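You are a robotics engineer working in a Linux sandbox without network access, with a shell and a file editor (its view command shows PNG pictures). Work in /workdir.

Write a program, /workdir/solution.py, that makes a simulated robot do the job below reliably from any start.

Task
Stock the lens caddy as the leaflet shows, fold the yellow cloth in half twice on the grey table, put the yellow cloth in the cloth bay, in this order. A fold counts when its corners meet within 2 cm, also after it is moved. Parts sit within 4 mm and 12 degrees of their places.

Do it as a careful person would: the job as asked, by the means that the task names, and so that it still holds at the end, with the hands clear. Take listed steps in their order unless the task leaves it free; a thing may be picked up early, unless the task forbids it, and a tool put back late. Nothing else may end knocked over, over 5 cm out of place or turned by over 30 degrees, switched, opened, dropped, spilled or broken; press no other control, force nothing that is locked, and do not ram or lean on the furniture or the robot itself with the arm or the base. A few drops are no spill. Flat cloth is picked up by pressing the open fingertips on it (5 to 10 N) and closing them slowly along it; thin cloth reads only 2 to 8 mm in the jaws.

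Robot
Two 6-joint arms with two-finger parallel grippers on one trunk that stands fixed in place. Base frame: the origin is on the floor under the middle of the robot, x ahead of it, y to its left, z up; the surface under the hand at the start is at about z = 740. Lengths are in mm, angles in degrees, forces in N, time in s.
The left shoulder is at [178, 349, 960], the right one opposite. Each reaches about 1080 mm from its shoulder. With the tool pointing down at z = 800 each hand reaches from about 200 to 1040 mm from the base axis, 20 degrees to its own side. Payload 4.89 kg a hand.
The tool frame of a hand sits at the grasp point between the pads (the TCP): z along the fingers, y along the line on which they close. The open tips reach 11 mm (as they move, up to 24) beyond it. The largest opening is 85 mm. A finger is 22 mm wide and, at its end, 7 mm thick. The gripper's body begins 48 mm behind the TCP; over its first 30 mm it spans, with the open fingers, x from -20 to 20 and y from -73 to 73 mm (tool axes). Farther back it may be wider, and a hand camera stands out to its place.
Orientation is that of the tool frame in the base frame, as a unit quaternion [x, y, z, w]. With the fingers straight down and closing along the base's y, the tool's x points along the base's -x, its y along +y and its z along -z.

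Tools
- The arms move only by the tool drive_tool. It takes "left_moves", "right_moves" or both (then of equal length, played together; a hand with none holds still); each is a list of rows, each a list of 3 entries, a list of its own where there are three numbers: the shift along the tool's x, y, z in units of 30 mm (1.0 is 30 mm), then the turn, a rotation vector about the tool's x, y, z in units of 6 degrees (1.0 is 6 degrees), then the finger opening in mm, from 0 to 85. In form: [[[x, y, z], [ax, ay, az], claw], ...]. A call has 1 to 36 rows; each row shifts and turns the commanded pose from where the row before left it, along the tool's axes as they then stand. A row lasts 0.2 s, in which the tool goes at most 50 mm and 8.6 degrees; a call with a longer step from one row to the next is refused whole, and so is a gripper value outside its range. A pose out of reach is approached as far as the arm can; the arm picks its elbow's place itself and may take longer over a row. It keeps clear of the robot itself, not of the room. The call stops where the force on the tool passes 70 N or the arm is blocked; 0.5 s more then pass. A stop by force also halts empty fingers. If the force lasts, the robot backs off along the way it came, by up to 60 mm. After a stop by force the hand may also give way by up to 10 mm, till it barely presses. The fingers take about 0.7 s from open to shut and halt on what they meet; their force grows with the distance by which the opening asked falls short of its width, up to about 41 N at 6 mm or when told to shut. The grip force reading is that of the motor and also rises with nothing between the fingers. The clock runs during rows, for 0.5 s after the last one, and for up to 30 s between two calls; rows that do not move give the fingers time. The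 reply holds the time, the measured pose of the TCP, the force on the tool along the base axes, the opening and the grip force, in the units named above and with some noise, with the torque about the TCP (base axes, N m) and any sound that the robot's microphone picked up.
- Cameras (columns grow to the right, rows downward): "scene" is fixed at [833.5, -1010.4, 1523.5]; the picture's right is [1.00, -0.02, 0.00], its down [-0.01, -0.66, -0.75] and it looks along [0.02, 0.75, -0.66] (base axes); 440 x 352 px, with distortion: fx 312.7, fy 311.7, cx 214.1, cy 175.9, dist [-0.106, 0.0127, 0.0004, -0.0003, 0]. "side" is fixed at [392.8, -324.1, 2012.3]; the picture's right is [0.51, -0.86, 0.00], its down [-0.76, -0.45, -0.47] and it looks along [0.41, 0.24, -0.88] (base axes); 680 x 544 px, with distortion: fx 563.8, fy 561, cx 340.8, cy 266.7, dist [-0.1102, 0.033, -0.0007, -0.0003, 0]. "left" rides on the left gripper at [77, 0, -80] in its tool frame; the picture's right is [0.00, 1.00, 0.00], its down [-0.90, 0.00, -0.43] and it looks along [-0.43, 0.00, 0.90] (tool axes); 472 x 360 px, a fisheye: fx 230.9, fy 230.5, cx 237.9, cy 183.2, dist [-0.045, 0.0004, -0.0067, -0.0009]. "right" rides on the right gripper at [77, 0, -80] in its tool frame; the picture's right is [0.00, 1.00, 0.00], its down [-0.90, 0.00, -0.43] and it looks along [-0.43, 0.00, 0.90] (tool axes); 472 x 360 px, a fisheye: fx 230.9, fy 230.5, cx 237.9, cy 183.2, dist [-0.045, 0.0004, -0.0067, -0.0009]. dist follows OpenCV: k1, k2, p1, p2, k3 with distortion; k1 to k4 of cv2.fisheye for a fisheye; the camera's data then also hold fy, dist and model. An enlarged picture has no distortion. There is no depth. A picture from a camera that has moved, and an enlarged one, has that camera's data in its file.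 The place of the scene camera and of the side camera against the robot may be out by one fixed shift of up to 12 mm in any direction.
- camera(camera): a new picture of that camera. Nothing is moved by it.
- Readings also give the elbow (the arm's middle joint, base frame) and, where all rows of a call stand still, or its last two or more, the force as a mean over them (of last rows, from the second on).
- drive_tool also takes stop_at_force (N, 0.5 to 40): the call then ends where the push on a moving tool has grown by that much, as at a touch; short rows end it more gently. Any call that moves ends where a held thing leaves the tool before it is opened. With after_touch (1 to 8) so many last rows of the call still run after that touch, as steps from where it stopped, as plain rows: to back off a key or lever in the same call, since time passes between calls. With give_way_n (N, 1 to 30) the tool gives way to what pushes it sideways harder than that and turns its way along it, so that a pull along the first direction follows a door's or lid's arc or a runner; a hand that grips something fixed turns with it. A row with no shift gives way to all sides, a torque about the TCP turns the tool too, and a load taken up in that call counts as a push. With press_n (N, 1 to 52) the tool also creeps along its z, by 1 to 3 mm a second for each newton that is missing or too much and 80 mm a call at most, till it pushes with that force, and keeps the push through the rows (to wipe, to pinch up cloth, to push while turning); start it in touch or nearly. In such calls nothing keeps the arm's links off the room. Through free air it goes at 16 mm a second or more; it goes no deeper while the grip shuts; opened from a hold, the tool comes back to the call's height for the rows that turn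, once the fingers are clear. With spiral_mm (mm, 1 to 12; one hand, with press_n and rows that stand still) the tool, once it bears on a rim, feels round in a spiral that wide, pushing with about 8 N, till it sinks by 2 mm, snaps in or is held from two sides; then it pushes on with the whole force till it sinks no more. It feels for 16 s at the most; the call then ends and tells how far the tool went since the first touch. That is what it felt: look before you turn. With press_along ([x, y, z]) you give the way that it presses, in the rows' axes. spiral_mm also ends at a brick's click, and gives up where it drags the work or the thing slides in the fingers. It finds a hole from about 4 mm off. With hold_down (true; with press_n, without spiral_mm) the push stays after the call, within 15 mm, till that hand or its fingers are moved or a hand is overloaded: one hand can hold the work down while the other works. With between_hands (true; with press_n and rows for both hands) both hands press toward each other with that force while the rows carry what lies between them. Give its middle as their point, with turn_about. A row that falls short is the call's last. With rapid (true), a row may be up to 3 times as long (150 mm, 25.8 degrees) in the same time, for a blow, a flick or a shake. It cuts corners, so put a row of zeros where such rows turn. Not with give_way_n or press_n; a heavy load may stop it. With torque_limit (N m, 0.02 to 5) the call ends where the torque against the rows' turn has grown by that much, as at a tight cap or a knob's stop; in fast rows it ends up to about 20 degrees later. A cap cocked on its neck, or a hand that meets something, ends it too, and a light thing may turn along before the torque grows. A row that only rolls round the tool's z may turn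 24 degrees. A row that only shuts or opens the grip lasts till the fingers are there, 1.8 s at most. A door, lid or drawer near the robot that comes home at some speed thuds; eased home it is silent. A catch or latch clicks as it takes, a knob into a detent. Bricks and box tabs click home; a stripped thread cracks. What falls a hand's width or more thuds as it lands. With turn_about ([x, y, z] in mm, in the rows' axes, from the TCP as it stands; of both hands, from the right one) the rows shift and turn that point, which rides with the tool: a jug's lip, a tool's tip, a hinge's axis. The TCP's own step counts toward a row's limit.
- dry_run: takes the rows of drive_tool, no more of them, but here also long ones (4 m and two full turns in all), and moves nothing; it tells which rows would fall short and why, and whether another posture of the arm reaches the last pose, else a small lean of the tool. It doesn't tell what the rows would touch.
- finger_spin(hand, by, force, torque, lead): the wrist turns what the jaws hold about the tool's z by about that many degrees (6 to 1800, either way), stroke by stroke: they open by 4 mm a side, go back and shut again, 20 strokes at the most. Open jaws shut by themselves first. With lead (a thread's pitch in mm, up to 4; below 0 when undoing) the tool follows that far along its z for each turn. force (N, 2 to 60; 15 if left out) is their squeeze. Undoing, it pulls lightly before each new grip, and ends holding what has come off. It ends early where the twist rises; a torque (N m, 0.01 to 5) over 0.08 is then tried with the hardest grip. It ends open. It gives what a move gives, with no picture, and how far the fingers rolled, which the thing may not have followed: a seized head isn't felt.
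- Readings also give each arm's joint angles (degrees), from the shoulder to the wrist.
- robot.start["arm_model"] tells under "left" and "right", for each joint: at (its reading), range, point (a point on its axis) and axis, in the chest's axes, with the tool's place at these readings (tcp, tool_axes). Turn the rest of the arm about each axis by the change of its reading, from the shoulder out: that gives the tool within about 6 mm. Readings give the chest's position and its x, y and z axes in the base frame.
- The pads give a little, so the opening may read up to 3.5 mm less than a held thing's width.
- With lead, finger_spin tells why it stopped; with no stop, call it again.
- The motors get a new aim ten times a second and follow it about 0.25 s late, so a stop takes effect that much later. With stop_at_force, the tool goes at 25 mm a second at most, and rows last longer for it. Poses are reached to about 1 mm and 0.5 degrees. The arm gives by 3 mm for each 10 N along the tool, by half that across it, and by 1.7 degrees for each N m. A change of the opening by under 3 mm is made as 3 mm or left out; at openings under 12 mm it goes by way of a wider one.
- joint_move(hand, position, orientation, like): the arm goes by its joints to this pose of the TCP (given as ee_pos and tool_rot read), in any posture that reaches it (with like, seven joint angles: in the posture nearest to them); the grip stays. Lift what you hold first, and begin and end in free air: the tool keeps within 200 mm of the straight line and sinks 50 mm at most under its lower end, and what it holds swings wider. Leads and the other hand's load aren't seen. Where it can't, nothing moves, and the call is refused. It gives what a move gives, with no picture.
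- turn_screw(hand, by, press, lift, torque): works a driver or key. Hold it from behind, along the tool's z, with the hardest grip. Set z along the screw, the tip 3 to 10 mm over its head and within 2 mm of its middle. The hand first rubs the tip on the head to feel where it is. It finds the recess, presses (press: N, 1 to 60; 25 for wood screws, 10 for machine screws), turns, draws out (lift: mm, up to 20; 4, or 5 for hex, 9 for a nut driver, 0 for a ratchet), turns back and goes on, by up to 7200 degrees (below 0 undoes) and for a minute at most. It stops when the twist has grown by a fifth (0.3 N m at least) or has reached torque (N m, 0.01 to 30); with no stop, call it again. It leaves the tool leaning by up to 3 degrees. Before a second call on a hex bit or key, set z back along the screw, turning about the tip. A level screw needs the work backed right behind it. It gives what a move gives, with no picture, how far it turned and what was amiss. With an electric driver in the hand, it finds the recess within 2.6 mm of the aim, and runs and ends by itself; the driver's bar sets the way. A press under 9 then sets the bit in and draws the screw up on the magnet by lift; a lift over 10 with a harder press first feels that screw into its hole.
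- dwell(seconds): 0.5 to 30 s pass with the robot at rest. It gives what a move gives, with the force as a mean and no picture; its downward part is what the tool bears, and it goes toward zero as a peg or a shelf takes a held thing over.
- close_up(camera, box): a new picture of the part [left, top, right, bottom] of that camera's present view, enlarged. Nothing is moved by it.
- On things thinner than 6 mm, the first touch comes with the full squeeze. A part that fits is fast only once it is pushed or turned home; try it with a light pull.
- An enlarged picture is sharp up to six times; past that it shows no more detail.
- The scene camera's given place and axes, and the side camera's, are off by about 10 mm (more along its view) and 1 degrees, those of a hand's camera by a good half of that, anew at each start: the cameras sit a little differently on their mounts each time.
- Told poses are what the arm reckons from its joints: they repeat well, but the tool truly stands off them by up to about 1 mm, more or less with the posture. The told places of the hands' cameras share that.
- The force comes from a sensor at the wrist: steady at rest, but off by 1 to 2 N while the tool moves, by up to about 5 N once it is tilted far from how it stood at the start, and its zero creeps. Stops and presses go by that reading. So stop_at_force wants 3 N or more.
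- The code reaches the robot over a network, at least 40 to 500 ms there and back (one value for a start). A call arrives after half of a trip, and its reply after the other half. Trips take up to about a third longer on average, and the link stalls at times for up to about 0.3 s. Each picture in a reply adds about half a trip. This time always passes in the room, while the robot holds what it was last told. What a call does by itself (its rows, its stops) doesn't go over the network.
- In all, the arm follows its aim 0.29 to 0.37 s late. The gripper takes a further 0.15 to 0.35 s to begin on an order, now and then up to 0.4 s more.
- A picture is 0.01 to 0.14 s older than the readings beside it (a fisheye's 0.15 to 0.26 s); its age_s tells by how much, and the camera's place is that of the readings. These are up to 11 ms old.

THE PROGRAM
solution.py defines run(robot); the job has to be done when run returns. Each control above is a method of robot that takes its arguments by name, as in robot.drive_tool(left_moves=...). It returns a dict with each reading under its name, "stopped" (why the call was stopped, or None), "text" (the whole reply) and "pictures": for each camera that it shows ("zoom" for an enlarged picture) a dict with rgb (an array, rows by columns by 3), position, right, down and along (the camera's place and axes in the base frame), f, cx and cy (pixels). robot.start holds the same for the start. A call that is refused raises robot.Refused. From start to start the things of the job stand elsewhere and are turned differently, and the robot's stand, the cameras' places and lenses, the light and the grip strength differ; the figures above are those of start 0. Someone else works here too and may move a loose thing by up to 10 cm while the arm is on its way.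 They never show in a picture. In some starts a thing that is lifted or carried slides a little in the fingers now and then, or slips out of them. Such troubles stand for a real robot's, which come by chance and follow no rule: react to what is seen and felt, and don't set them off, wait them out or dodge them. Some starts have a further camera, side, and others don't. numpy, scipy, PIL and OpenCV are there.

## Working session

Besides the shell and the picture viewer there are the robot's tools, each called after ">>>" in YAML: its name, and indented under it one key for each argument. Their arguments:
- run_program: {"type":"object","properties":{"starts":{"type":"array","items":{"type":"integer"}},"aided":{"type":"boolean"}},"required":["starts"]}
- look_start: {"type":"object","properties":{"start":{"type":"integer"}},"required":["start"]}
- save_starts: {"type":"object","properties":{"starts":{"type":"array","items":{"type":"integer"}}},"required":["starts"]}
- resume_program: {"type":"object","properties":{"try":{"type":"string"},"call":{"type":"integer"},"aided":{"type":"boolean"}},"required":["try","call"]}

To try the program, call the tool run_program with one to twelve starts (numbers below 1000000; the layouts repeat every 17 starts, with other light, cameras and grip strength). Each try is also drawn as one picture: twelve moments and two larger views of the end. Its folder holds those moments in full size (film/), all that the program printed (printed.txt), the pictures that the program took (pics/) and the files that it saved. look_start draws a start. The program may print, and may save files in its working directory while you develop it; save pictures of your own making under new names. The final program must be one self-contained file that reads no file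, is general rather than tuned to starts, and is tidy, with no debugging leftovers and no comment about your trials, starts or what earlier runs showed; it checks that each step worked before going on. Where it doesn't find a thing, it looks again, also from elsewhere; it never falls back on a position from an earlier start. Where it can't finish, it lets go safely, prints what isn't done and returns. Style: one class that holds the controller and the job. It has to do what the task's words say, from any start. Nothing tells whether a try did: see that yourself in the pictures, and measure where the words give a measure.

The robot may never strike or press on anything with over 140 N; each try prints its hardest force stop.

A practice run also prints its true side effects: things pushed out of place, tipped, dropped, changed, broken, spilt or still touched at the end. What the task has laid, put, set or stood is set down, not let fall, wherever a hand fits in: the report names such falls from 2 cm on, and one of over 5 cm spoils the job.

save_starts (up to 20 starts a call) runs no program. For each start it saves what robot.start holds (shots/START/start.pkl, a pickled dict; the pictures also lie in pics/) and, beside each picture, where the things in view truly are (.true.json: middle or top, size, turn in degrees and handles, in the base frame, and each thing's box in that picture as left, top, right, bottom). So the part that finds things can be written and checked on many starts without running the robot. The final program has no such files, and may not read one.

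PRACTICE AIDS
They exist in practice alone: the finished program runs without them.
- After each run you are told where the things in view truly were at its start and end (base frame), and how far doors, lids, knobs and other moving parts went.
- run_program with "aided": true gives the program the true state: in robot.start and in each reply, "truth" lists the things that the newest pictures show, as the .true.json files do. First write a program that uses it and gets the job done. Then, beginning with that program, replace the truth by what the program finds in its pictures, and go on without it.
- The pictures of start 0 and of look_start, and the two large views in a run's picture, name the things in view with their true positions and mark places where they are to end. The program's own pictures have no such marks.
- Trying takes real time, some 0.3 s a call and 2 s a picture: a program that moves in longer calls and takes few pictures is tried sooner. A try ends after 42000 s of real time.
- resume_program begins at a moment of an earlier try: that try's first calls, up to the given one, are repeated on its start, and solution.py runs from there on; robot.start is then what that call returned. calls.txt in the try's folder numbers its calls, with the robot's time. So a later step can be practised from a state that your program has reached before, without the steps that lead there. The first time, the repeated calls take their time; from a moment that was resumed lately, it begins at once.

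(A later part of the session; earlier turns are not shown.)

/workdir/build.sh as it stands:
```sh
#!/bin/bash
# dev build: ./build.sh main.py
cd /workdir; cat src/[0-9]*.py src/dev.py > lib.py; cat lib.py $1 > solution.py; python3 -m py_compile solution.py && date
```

```bash
cd /workdir && ls && wc -l src/*.py && cat b.sh && cat e19.py && cat e16.py && cat cx.py
```

```text
__pycache__
at.sh
b.sh
base.py
build.sh
cal0.py
cal1.py
cal2.py
cx.py
dec.py
dec2.py
devlib.py
e0.py
e1.py
e10.py
e11.py
e12.py
e13.py
e14.py
e15.py
e16.py
e17.py
e18.py
e19.py
e2.py
e3.py
e4.py
e5.py
e6.py
e7.py
e8.py
e9.py
ed.py
ex.py
ex_stock.py
lg.sh
lib.py
mock.py
mock2.py
mont.py
mounts005.pkl
pics
runs
seq.py
sh2.sh
shots
show.sh
solution.py
sq.py
src
src_old_0130
src_old_1900
src_old_2120
src_old_2150
start0
t1.py
t10.py
t11.py
t12.py
t13.py
t2.py
t20.py
t21.py
t22.py
t23.py
t24.py
t25.py
t26.py
t27.py
t3.py
t30.py
t31.py
t32.py
t33.py
t34.py
t35.py
t36.py
t4.py
t40.py
t41.py
t42.py
t43.py
t44.py
t45.py
t46.py
t5.py
t50.py
t51.py
t6.py
t60.py
t61.py
t62.py
t63.py
t64.py
t65.py
t66.py
t7.py
t8.py
t9.py
v.py
   146 src/00_head.py
    39 src/05_init.py
   197 src/10_motion.py
    44 src/15_room.py
   239 src/20_camera.py
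    66 src/25_table.py
    92 src/30_caddy.py
    63 src/40_shapes.py
   211 src/45_spot.py
   307 src/50_stock.py
    56 src/55_arms.py
   171 src/60_cloth_see.py
   218 src/65_cloth_hands.py
   138 src/70_spread.py
   181 src/72_edge.py
   123 src/75_fold.py
    76 src/80_job.py
   135 src/dev.py
  2502 total
#!/bin/bash
cd /workdir; cat cx.py ${1:-ex.py} > /tmp/m.py; ./build.sh /tmp/m.py
def main(s):
    import time
    t0 = time.time(); rng = np.random.default_rng(s.S)
    Job.dev_late = lambda s: time.time() - t0 > 4200
    Job.dev_splay = 0.15; Job.dev_aside = (15., 30.)[s.S % 2]
    def step(s, step):
        Job.dev_shots = ('risen', 'shut', 'hang', 'placed', 'drawn', 'wall') if s.folds else ()
        s.steps = s.steps[-8:]
        if step.__name__ in ('fold', 'stow'): s.save()
    Job.dev_step = step
    KEEP.extend('folds open_heading leaflet'.split())
    s.dev_setup()
    for h in ('left', 'right'): s.park(OTHER[h]); s.calibrate(h)
    s.find_things = lambda: None
    for _ in range(5):
        try: s.fold_and_stow(); s.note('DONE'); s.pairs('DONE'); s.shot('done', s.in_caddy(BAY_MIDDLE), 300); break
        except Job.Unfinished as e: s.note('UNFINISHED', e)
        except Exception:
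            import traceback; s.note('CRASH', traceback.format_exc())
            if s.pinched: s.unpinch(False)
            if s.clamped: break
        if s.dev_late(): break
    s.note('END')
def main(s):
    import time
    t0 = time.time(); rng = np.random.default_rng(s.S)
    Job.dev_late = lambda s: time.time() - t0 > 9000
    def step(s, step):
        if step is None:
            s.note('DONE'); step = s.shake_out
        Job.dev_splay = rng.choice([0.25, 0.55]); Job.dev_iron = rng.choice([2.0, 4.0])
        Job.dev_grip = [(30.0, 9, 1), (30.0, 9, 0), (46.0, 9, 1), (46.0, 9, 0)][rng.integers(4)]
        s.note('VAR', Job.dev_splay, Job.dev_iron)
        s.steps = s.steps[-8:]
        return step
    Job.dev_step = step
    s.prepare(); s.stock_caddy(); s.note('STOCKED', len(s.stocked), s.now['time_s'])
    for _ in range(5):
        try: s.fold_and_stow()
        except Job.Unfinished as e: s.note('UNFINISHED', e)
        except Exception:
            import traceback; s.note('CRASH', traceback.format_exc())
            if s.pinched: s.unpinch(False)
        if s.dev_late(): break
    s.note('END')

def run(robot):
    import os, re, pickle, json, glob
    r = Counted(robot)
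    m = re.search(r'start(\d+)', os.getcwd()); S = int(m.group(1)) if m else -1
    resumed = 'arm_model' not in robot.start or robot.start.get('time_s', 0) > 1
    if resumed:
        now = robot.start; r.t0 = now.get('time_s', 0)
        if S < 0:
            S = FORCE_START
        r.start = pickle.load(open('/workdir/shots/%d/start.pkl' % (S % 17), 'rb'))
        seen = {}
        for f in glob.glob('/workdir/shots/%d/pics/*.true.json' % (S % 17)):
            for t in json.load(open(f))['things']: seen[t['name']] = t
        r.seen = {**seen, **r.seen}
    s = Job(r); s.S = S; s.resumed = resumed
    if resumed:
        s.now = now if 'left_ee_pos' in now else r.dwell(seconds=0.5)
        s.opening = {h: (0.0 if s.width(h) < 12 else float(min(85, round(s.width(h))))) for h in HANDS}
    s.note('cwd', os.getcwd(), resumed, list(robot.start)[:8])
    try: main(s)
    except Job.Unfinished as e: s.note('UNFINISHED', e)
    except Exception as e:
        import traceback; s.note('CRASH', traceback.format_exc())
FORCE_START = 2
```

```bash
cd /workdir && cat src/00_head.py src/05_init.py src/10_motion.py src/15_room.py
```

```text
"""Stock the lens caddy, fold the yellow cloth twice and lay it in the cloth bay.

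Lengths are in mm and angles in degrees. A hand's pose is the array
[x, y, z, yaw, pitch, roll] in the base frame: at zero angles the fingers point
down, close along y and have the camera behind them; pitch leans the fingers
ahead and roll leans them to the left. A body is a pair (origin, rotation).
"""
from itertools import combinations, islice, product

import cv2
import numpy as np
from scipy import ndimage
from scipy.optimize import least_squares
from scipy.spatial.transform import Rotation

HANDS = ("left", "right")
WORKER = "left"
SIDE = {"left": 1.0, "right": -1.0}
OTHER = {"left": "right", "right": "left"}
HOME = {hand: np.array([430.0, SIDE[hand] * 480, 1080.0, 0, 0, 0]) for hand in HANDS}
UP = np.array([0.0, 0.0, 1.0])
AROUND = np.vstack([np.eye(3), -np.eye(3)])
FINGERS_DOWN = Rotation.from_quat([0, 1, 0, 0])
TABLE_Z = 740.0
TRAVEL_Z = 930.0
# A carried part's foot passes this high over the table: above the tallest part in its hole.
CARRY = 114.0
# Above this height the window's frame stands out over the table's back edge.
WINDOW_Z, WINDOW_FRAME = 1170.0, 40.0

# The hand's camera: its place and a line of sight that passes the fingers (tool frame).
CAMERA_PLACE = np.array([77.0, 0.0, -80.0])
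SIGHT = np.array([-0.17, 0.0, 0.985])
# Yaw, distance, lean and side step of the views that tell how a camera sits on its mount.
CALIBRATION_VIEWS = ((0, 310, 0, 130), (0, 310, 0, -130), (-60, 300, -20, 0), (-125, 220, 0, 0),
                     (0, 215, 0, 0), (0, 330, 25, 0), (70, 300, -15, 0), (125, 220, 0, 0))

# The arm: tool to wrist, the wrist's two offsets, and the span of the two long links.
WRIST_BACK, WRIST_ASIDE, WRIST_AHEAD, ARM_SPAN = 242.0, 134.0, 100.0, 817.0
# The wrist's first joint has to stay ahead of or above this point, as x and z from the shoulder's axis.
TRUNK_CORNER = np.array([205.0, -100.0])

# Balls (x, y, z in the tool frame, and radius) that fill a nearly shut hand and its camera.
HAND_BALLS = np.array([(0, y, z, radius) for z, aside, radius in ((8, 12, 16), (-20, 22, 22), (-55, 42, 26))
                       for y in (-aside, aside)]
                      + [(0, 0, -100, 46), (0, 0, -145, 46), (50, 0, -92, 26), (80, 0, -87, 32)], float)
ARM_GAP = 25.0
LEANS = [lean for lean in product(range(-48, 49, 8), repeat=2) if np.hypot(*lean) < 52]
# Both hands work best near this place.
WORKPLACE = np.array([450.0, 0.0, TABLE_Z])
# At this y the hands can stand one behind the other with the least lean.
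FOLDING_LANE = -125.0

# The caddy, in its own frame: x across it, y towards the cloth bay, z up from the table.
CADDY_HALF = np.array([91.0, 158.0])
CADDY_TOP, CADDY_FLOOR, FOAM_TOP = 27.5, 4.0, 22.0
FOAM_MIDDLE = np.array([0.0, -86.0, FOAM_TOP])
BAY_MIDDLE = np.array([0.0, 69.0, CADDY_FLOOR])
BAY_HALF = np.array([87.0, 85.0])

# The parts in the leaflet's order. hole: x, y and radius in the caddy's frame.
# profile: (height, radius, colour from there on) up the outline of the round part.
# hold: height of the fingertips over the part's foot, and the width that they meet.
# mark: the colour that tells the part from afar, if it has one, and the height of its middle.
PARTS = {
    "spare lens": dict(
        hole=(-55.0, -54.0, 27.0), hold=(26.0, 52.0), mark=("dusky", 32.0),
        profile=[(0, 25, "black"), (2, 26, "black"), (40.5, 26, "black"), (42, 24.5, "brown"),
                 (42, 21, "black"), (38, 21, "any")]),
    "air blower": dict(
        hole=(10.0, -54.0, 21.0), hold=(29.5, 39.0), mark=("orange", 32.0),
        profile=[(0, 17.5, "orange"), (6, 19.5, "orange"), (41.5, 19.5, "orange"), (55, 15.5, "orange"),
                 (63.5, 6.2, "black"), (98, 2, "black")]),
    "wipes tin": dict(
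        hole=(64.0, -54.0, 16.0), hold=(34.0, 31.0), mark=(None, 28.0),
        profile=[(0, 15, "steel"), (23.5, 15, "white"), (44, 15, "steel"), (44, 15.5, "steel"),
                 (54, 15.5, "steel"), (56, 14.8, "steel")]),
    "lens fluid bottle": dict(
        hole=(-64.0, -124.0, 17.0), hold=(30.0, 32.0), mark=("green", 34.0),
        profile=[(0, 16, "white"), (20.5, 16, "green"), (47, 16, "white"), (51.5, 16, "white"),
                 (58.5, 7.5, "green"), (72, 7.5, "green"), (80, 3.5, "green")]),
    "swab tube": dict(
        hole=(-15.0, -124.0, 13.0), hold=(50.0, 26.0), mark=("red", 72.0),
        profile=[(0, 12, "white"), (63.5, 12, "red"), (63.5, 13, "red"), (75, 13, "red"), (76, 12, "red")]),
    "lens brush": dict(
        hole=(27.0, -124.0, 10.0), hold=(28.0, 18.0), mark=("yellow", 22.0),
        profile=[(0, 9, "yellow"), (44, 9, "yellow"), (45, 7.5, "steel"), (57, 7.5, "brown"),
                 (68, 9.5, "brown"), (76, 7.5, "brown")]),
    "inspection torch": dict(
        hole=(68.0, -124.0, 12.0), hold=(44.0, 17.0), mark=("purple", 37.0),
        profile=[(0, 11, "purple"), (17.5, 11, "purple"), (26, 8.5, "purple"), (71, 8.5, "purple"),
                 (74, 7, "purple")]),
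}
# The parts are sought this far from the table's left edge.
PARTS_REACH = 800.0
# A part that stops less than this above its place is in its hole and has only slid in the fingers.
SUNK = 14.0
# How far the jaws shut past a part's width to hold it, and open past it to let it go.
SQUEEZE, RELEASE = 5.5, 8.0

# The cloth's side, and the opening with which the fingertips are set on it.
CLOTH, PINCH = 250.0, 32.0
# How high the hands come in over it, and how far it is drawn along the table.
HOVER, DRAG = 80.0, 45.0
# How high the fingertips hold it where it is drawn along and set down.
LOW = 12.0
# How far the cloth is made to stand out over the table's edge, and how far from its corners it is clamped.
TAB, INSET = 18.0, 14.0
# The opening with which the fingertips slide it, and how far below the table's top the lower one comes in to clamp it.
STRADDLE, UNDER = 80.0, 35.0
# The hands' way in a fold, as distance from the table's edge, height, and swing from their lean in the clamp:
# till the cloth hangs before the table, till its end has been drawn in, and back over the fold.
FOLD_HANG = ((0, 40, 0), (20, 160, -25), (-25, 270, -35))
FOLD_DRAW = ((-30, 125, -35), (60, 115, -35), (200, 115, -30))
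# That leaves its end this far from the edge, and farther by as much as the jaws hold of it.
TRAILING = 25.0
# From there on the distance counts from where the corners meet.
FOLD_BACK = ((110, 115, -25), (55, 85, -12), (22, 50, 0))
FOLD_DOWN = ((10, 28, 0), (4, 10, 0))
# Where a fold is given up: over the edge again to lay it out flat, or, if it has slipped from a hand, up and down over the table.
LAY_OUT = ((70, 250, -35), (-25, 270, -35), (-30, 125, -35), (40, 50, -35), (205, 24, -40), (228, 10, -45))
SET_DOWN = ((0, 370, -30), (110, 370, -30), (110, 200, -30), (200, 15, -35))
# The hand's way up with the folded cloth.
STOW_LIFT = ((-3, 35, 0), (50, 150, -25), (60, 235, -35))
# The hand's way over the bay's wall: distance from the bay's middle, height and swing.
OVER_WALL = ((120, 235, -35), (120, 150, -35), (110, 110, -35), (50, 70, -28), (-10, 45, -18), (-35, CADDY_FLOOR + 10, -10))
# How often in all it may be handled.
MOST_STEPS = 60

# The leaflet's easel: half its width, its depth, and how far back and up its top edge lies.
EASEL_HALF, EASEL_DEPTH, EASEL_TOP = 210.0, 195.0, np.array([150.0, 0.0, 265.0])

# Hue range, least saturation and least brightness (the table's is 1) of each colour.
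COLOURS = {
    "red": (-15, 12, 0.4, 0.3), "orange": (13, 33, 0.55, 0.35), "yellow": (36, 68, 0.36, 0.2),
    "green": (120, 165, 0.29, 0.25), "blue": (200, 236, 0.4, 0.15), "violet": (242, 268, 0.22, 0.05),
    "purple": (272, 320, 0.3, 0.15),
}


class Job:
    """The controller of both arms and the job that they do."""

    class Unfinished(Exception):
        """A step could not be done."""

    def __init__(self, robot):
        self.robot = robot
        self.now = robot.start
        chest = np.array(self.now["chest position"], float)
        self.shoulder = {hand: chest + self.now["arm_model"][hand]["point"][0] for hand in HANDS}
        self.opening = {hand: 85.0 for hand in HANDS}
        self.mount = {hand: np.zeros(6) for hand in HANDS}
        self.skews = {hand: [] for hand in HANDS}
        self.grey = {hand: np.full(3, 150.0) for hand in HANDS}
        self.lens = {}
        for hand in HANDS:
            pose, picture = self.pose(hand), self.now["pictures"][hand]
            back = self.attitude(pose).inv()
            self.lens[hand] = {**picture, **{key: back.apply(picture[key]) for key in ("right", "down", "along")},
                               "position": CAMERA_PLACE}
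        self.table = None
        self.caddy = None
        self.parts = {}
        self.stocked = set()
        self.held = None
        self.in_hand = None
        self.heap = np.zeros((0, 3))
        self.leaflet = None
        self.clutter = np.zeros((0, 4))
        self.free = None
        self.pinched = {}
        self.clamped = {}
        self.facing = 0.0
        self.station = None
        self.released = []
        self.missed = []
        self.last_area = 0.0
        self.steps = []
        self.folds = 0
        self.open_heading = 0.0
        self.misfolds = 0
        self.stowed = False
        self.chance = np.random.default_rng(0)

    # ------------------------------------------------------------------ motion

    @staticmethod
    def attitude(pose):
        """The tool's rotation at a pose."""
        return Rotation.from_euler("ZYX", [pose[3], -pose[4], pose[5]], degrees=True) * FINGERS_DOWN

    @staticmethod
    def turn(angle):
        return Rotation.from_euler("z", angle, degrees=True)

    @staticmethod
    def heading(way):
        return np.degrees(np.arctan2(way[1], way[0]))

    @staticmethod
    def unit(way):
        return way / np.maximum(np.linalg.norm(way, axis=-1, keepdims=True), 1e-9)

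    @staticmethod
    def wrap(angle, around=0.0):
        return (angle - around + 180.0) % 360.0 - 180.0 + around

    def bearing(self, hand, wrist):
        """The heading of the arm's plane when its wrist is at that point."""
        out = wrist[:2] - self.shoulder[hand][:2]
        aside = np.arcsin(min(1.0, WRIST_ASIDE / np.linalg.norm(out)))
        return self.heading(out) + SIDE[hand] * np.degrees(aside)

    def pose(self, hand):
        """The measured pose of a hand."""
        return self.pose_of(hand, self.now[hand + "_ee_pos"], Rotation.from_quat(self.now[hand + "_tool_rot"]))

    def pose_of(self, hand, place, rotation):
        yaw, pitch, roll = (rotation * FINGERS_DOWN.inv()).as_euler("ZYX", degrees=True)
        return np.r_[place, self.wrap(yaw, self.bearing(hand, np.asarray(place, float))), -pitch, roll]

    def spare_reach(self, hand, pose):
        """How much farther the arm could stretch at this pose; below zero it can't take it."""
        along = self.attitude(pose).apply(UP)
        wrist = pose[:3] - WRIST_BACK * along
        bearing = self.bearing(hand, wrist)
        if abs(pose[3] - bearing) > 155:
            return -100.0
        aside = self.turn(bearing).apply([0.0, 1.0, 0.0])
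        link = wrist - WRIST_AHEAD * self.unit(np.cross(along, aside)) - self.shoulder[hand]
        span = np.linalg.norm(link - (link @ aside) * aside)
        return min(ARM_SPAN - 10 - span, span - 195, np.max(link[::2] - TRUNK_CORNER))

    def outward(self, hand, point, yaw):
        """The pitch and roll that lean a hand at this yaw away from its shoulder by one degree."""
        return self.turn(-yaw).apply(self.unit((point - self.shoulder[hand]) * [1, 1, 0]))[:2]

    def within_reach(self, hand, pose):
        """The pose, leaning out as far as the arm needs to take it."""
        out = np.r_[0, 0, 0, 0, self.outward(hand, pose[:3], pose[3])]
        return next((pose + more * out for more in range(40) if self.spare_reach(hand, pose + more * out) > -3), pose)

    def drive(self, rows, **options):
        """Plays rows for one or both hands; returns why they were stopped, or None."""
        for first in range(0, len(next(iter(rows.values()))), 36):
            moves = {hand + "_moves": rows[hand][first:first + 36] for hand in rows}
            self.now = self.robot.drive_tool(**moves, **options)
            if self.now["stopped"]:
                self.note("stop", self.now["stopped"][:110])
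                return self.now["stopped"]
        return None

    def still(self, hand, count):
        return [[[0, 0, 0], [0, 0, 0], float(self.opening[hand])]] * count

    def move(self, ways, step=45.0, rest=0, **options):
        """Takes the hands together through their lists of poses, by step mm a row at most.

        Returns why they didn't get to the end, or None.
        """
        at = {hand: self.pose(hand) for hand in ways}
        rows = {hand: [] for hand in ways}
        for goals in zip(*ways.values()):
            legs = [self.within_reach(hand, goal) - at[hand] for hand, goal in zip(ways, goals)]
            count = max(1, *(int(np.ceil(max(np.linalg.norm(leg[:3]) / step, np.abs(leg[3:]).sum() / 8)))
                             for leg in legs))
            for hand, leg in zip(ways, legs):
                for _ in range(count):
                    back = self.attitude(at[hand]).inv()
                    at[hand] = at[hand] + leg / count
                    swing = (back * self.attitude(at[hand])).as_rotvec(degrees=True)
                    rows[hand].append([(back.apply(leg[:3] / count) / 30).tolist(),
                                       (swing / 6).tolist(), float(self.opening[hand])])
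        stopped = self.drive({hand: rows[hand] + self.still(hand, rest) for hand in ways}, **options)
        short = max(np.linalg.norm(self.pose(hand)[:3] - at[hand][:3]) for hand in ways)
        if short > 6 and not stopped: self.note("SHORT", short, *[x for hand in ways for x in (self.pose(hand), at[hand], self.spare_reach(hand, self.pose(hand)))], self.now["text"][:200])  # DEV
        return stopped or ("fell short" if short > 12 else None)

    def go(self, hand, *poses, **options):
        return self.move({hand: poses}, **options)

    def settle(self, hand, pose):
        """Takes up what a move has left between the hand and its goal."""
        for _ in range(3):
            miss = np.abs(self.pose(hand) - pose)
            if miss[:3].max() < 0.3 and miss[3:].max() < 0.3:
                break
            self.go(hand, pose, step=10.0)

    def way_to(self, hand, pose, height):
        """Poses that lead up, across above everything on the table and round the other arm to the pose; or None."""
        here, other = self.pose(hand), self.limbs(OTHER[hand], self.pose(OTHER[hand]))

        def gaps(at):
            balls = self.limbs(hand, at)
            return np.array([self.apart(balls, other), self.apart(balls, self.clutter)])

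        least = np.min([[ARM_GAP, 0], np.maximum([5, -20], gaps(pose) - 3), gaps(here) - 3], 0)
        ends = np.array([here, pose], float)
        ends[:, 2] = np.maximum(ends[:, 2], height)
        cramped = None
        for attempt in range(200):
            back = 20 * (attempt % 10)
            across = list(ends - [back, 0, 0, 0, 0, 0])
            if attempt >= 10:
                detour = np.r_[self.chance.random(3) * [-100, SIDE[hand] * 300, 150], 0, 0, 0]
                across.insert(1, across[0] + self.chance.random() * (ends[1] - ends[0]) + detour)
            way = [self.raised(here, min(70, ends[0, 2] - here[2])), *across, pose]
            reached = all(self.fits(hand, at, -8) for at in self.passed(across))
            if reached or back == 180 and cramped is None:
                if all((gaps(at) > least).all() for at in self.passed([here, *way])):
                    if reached:
                        return way[0 if back else 1:]
                    cramped = way
        return cramped

    @staticmethod
    def passed(way):
        """Poses all along a way."""
        return np.vstack([np.linspace(first, second, 2 + int(np.abs(second - first) @ [1, 1, 1, 3, 4, 4] / 45))
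                          for first, second in zip(way, way[1:])])

    def travel(self, hand, pose, height=TRAVEL_Z, **options):
        """Takes a hand to a pose over everything on the table, parking the other if that is in the way.

        Returns why it didn't get there, or None.
        """
        for _ in range(4):
            way = self.way_to(hand, pose, height)
            if way is not None:
                stopped = self.go(hand, *way, **options)
                if stopped:
                    self.go(hand, self.raised(self.pose(hand), 60))
                return stopped
            aside = self.way_to(OTHER[hand], HOME[OTHER[hand]], TRAVEL_Z)
            self.note("OTHER IN THE WAY", hand, self.pose(hand), pose, self.pose(OTHER[hand]), aside is not None)
            if aside is None:
                self.part_arms()
            else:
                self.go(OTHER[hand], *aside)
        return "blocked"

    def part_arms(self):
        """Draws the arms away from each other in small steps, each towards its own side."""
        for _ in range(6):
            steps = []
            for _ in range(60):
                poses = {hand: self.pose(hand) + np.r_[self.chance.uniform(-35, 35), SIDE[hand] * self.chance.uniform(0, 50),
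                                                       self.chance.uniform(0, 20), 0, 0, 0] for hand in HANDS}
                balls = [self.limbs(*hand) for hand in poses.items()]
                if all(self.fits(*hand, -8) for hand in poses.items()) and self.apart(np.vstack(balls), self.clutter) > 0:
                    steps.append((self.apart(*balls), poses))
            if steps:
                self.move({hand: [pose] for hand, pose in max(steps, key=lambda step: step[0])[1].items()}, step=25.0)

    def stands_at(self, hand, pose):
        return np.abs(self.pose(hand) - pose).max() < 5

    def assemble(self, poses):
        """Takes each hand to its pose, or parks it if it has none; tells whether they are there."""
        for hand in 2 * sorted(HANDS[::-1], key=lambda hand: hand in poses):
            if not self.stands_at(hand, poses.get(hand, HOME[hand])):
                self.travel(hand, poses.get(hand, HOME[hand]))
        return all(self.stands_at(hand, pose) for hand, pose in poses.items())

    @staticmethod
    def raised(pose, by):
        return pose + np.array([0, 0, by, 0, 0, 0.0])

    def jaws(self, openings, rows=2):
        self.opening.update(openings)
        self.drive({hand: self.still(hand, rows) for hand in openings})

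    def width(self, hand):
        return self.now[hand + "_gripper_width"]

    def park(self, hand):
        """Draws a hand back to its own side, out of the other's way and view."""
        if not self.stands_at(hand, HOME[hand]):
            self.travel(hand, HOME[hand])

    # ------------------------------------------------------ room round the hand

    @staticmethod
    def tip_length(opening):
        """How far the fingertips reach beyond the tool point at this opening."""
        return np.interp(opening, [0, 20, 35, 50, 65, 85], [24.3, 23.8, 22.7, 20.7, 17.5, 11.0])

    def hand_boxes(self, opening):
        """Fingers (eight boxes), palm, body and camera as low and high corners in the tool frame."""
        tip, pad = self.tip_length(opening), opening / 2
        finger = [((-11, pad, tip - 18), (11, pad + 8, tip)),
                  ((-13, pad, tip - 36), (13, pad + 15, tip - 18)),
                  ((-18, pad, tip - 50), (18, pad + 24, tip - 36)),
                  ((-20, max(pad - 10, 0), -78), (20, max(pad + 31, 62), tip - 50))]
        mirrored = [((a[0], -b[1], a[2]), (b[0], -a[1], b[2])) for a, b in finger]
        body = [((-20, -40, -78), (20, 40, -48)), ((-42, -50, -200), (42, 50, -78)),
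                ((42, -25, -112), (102, 25, -62))]
        return np.array(finger + mirrored + body, float)

    def corners(self, pose, opening):
        """The corners of the hand's boxes in the base frame."""
        boxes = self.hand_boxes(opening)
        picks = np.indices((2, 2, 2)).reshape(3, -1).T
        return pose[:3] + self.attitude(pose).apply(boxes[:, picks, [0, 1, 2]].reshape(-1, 3))

    def fits(self, hand, pose, margin=0.0, opening=None):
        """Whether the arm can take the pose and stay this far off the wall behind the table."""
        if self.spare_reach(hand, pose) < min(margin, 0):
            return False
        if self.table is None:
            return True
        wrist = pose[:3] - WRIST_BACK * self.attitude(pose).apply(UP)
        points = np.vstack([self.corners(pose, opening or self.opening[hand]), wrist + [70, 0, 60]])
        frame = np.where(points[:, 2] > WINDOW_Z, WINDOW_FRAME, 0.0)
        return (points[:, 0] + frame).max() < self.table[1][0] - margin

    def gap(self, pose, opening, points):
        """The least distance from the hand to any of these points."""
        local = self.attitude(pose).inv().apply(points - pose[:3])
        local = local[np.linalg.norm(local, axis=1) < 230][:, None]
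        boxes = self.hand_boxes(opening)
        outside = np.maximum(np.maximum(boxes[:, 0] - local, local - boxes[:, 1]), 0)
        return np.linalg.norm(outside, axis=-1).min(initial=100.0)
```

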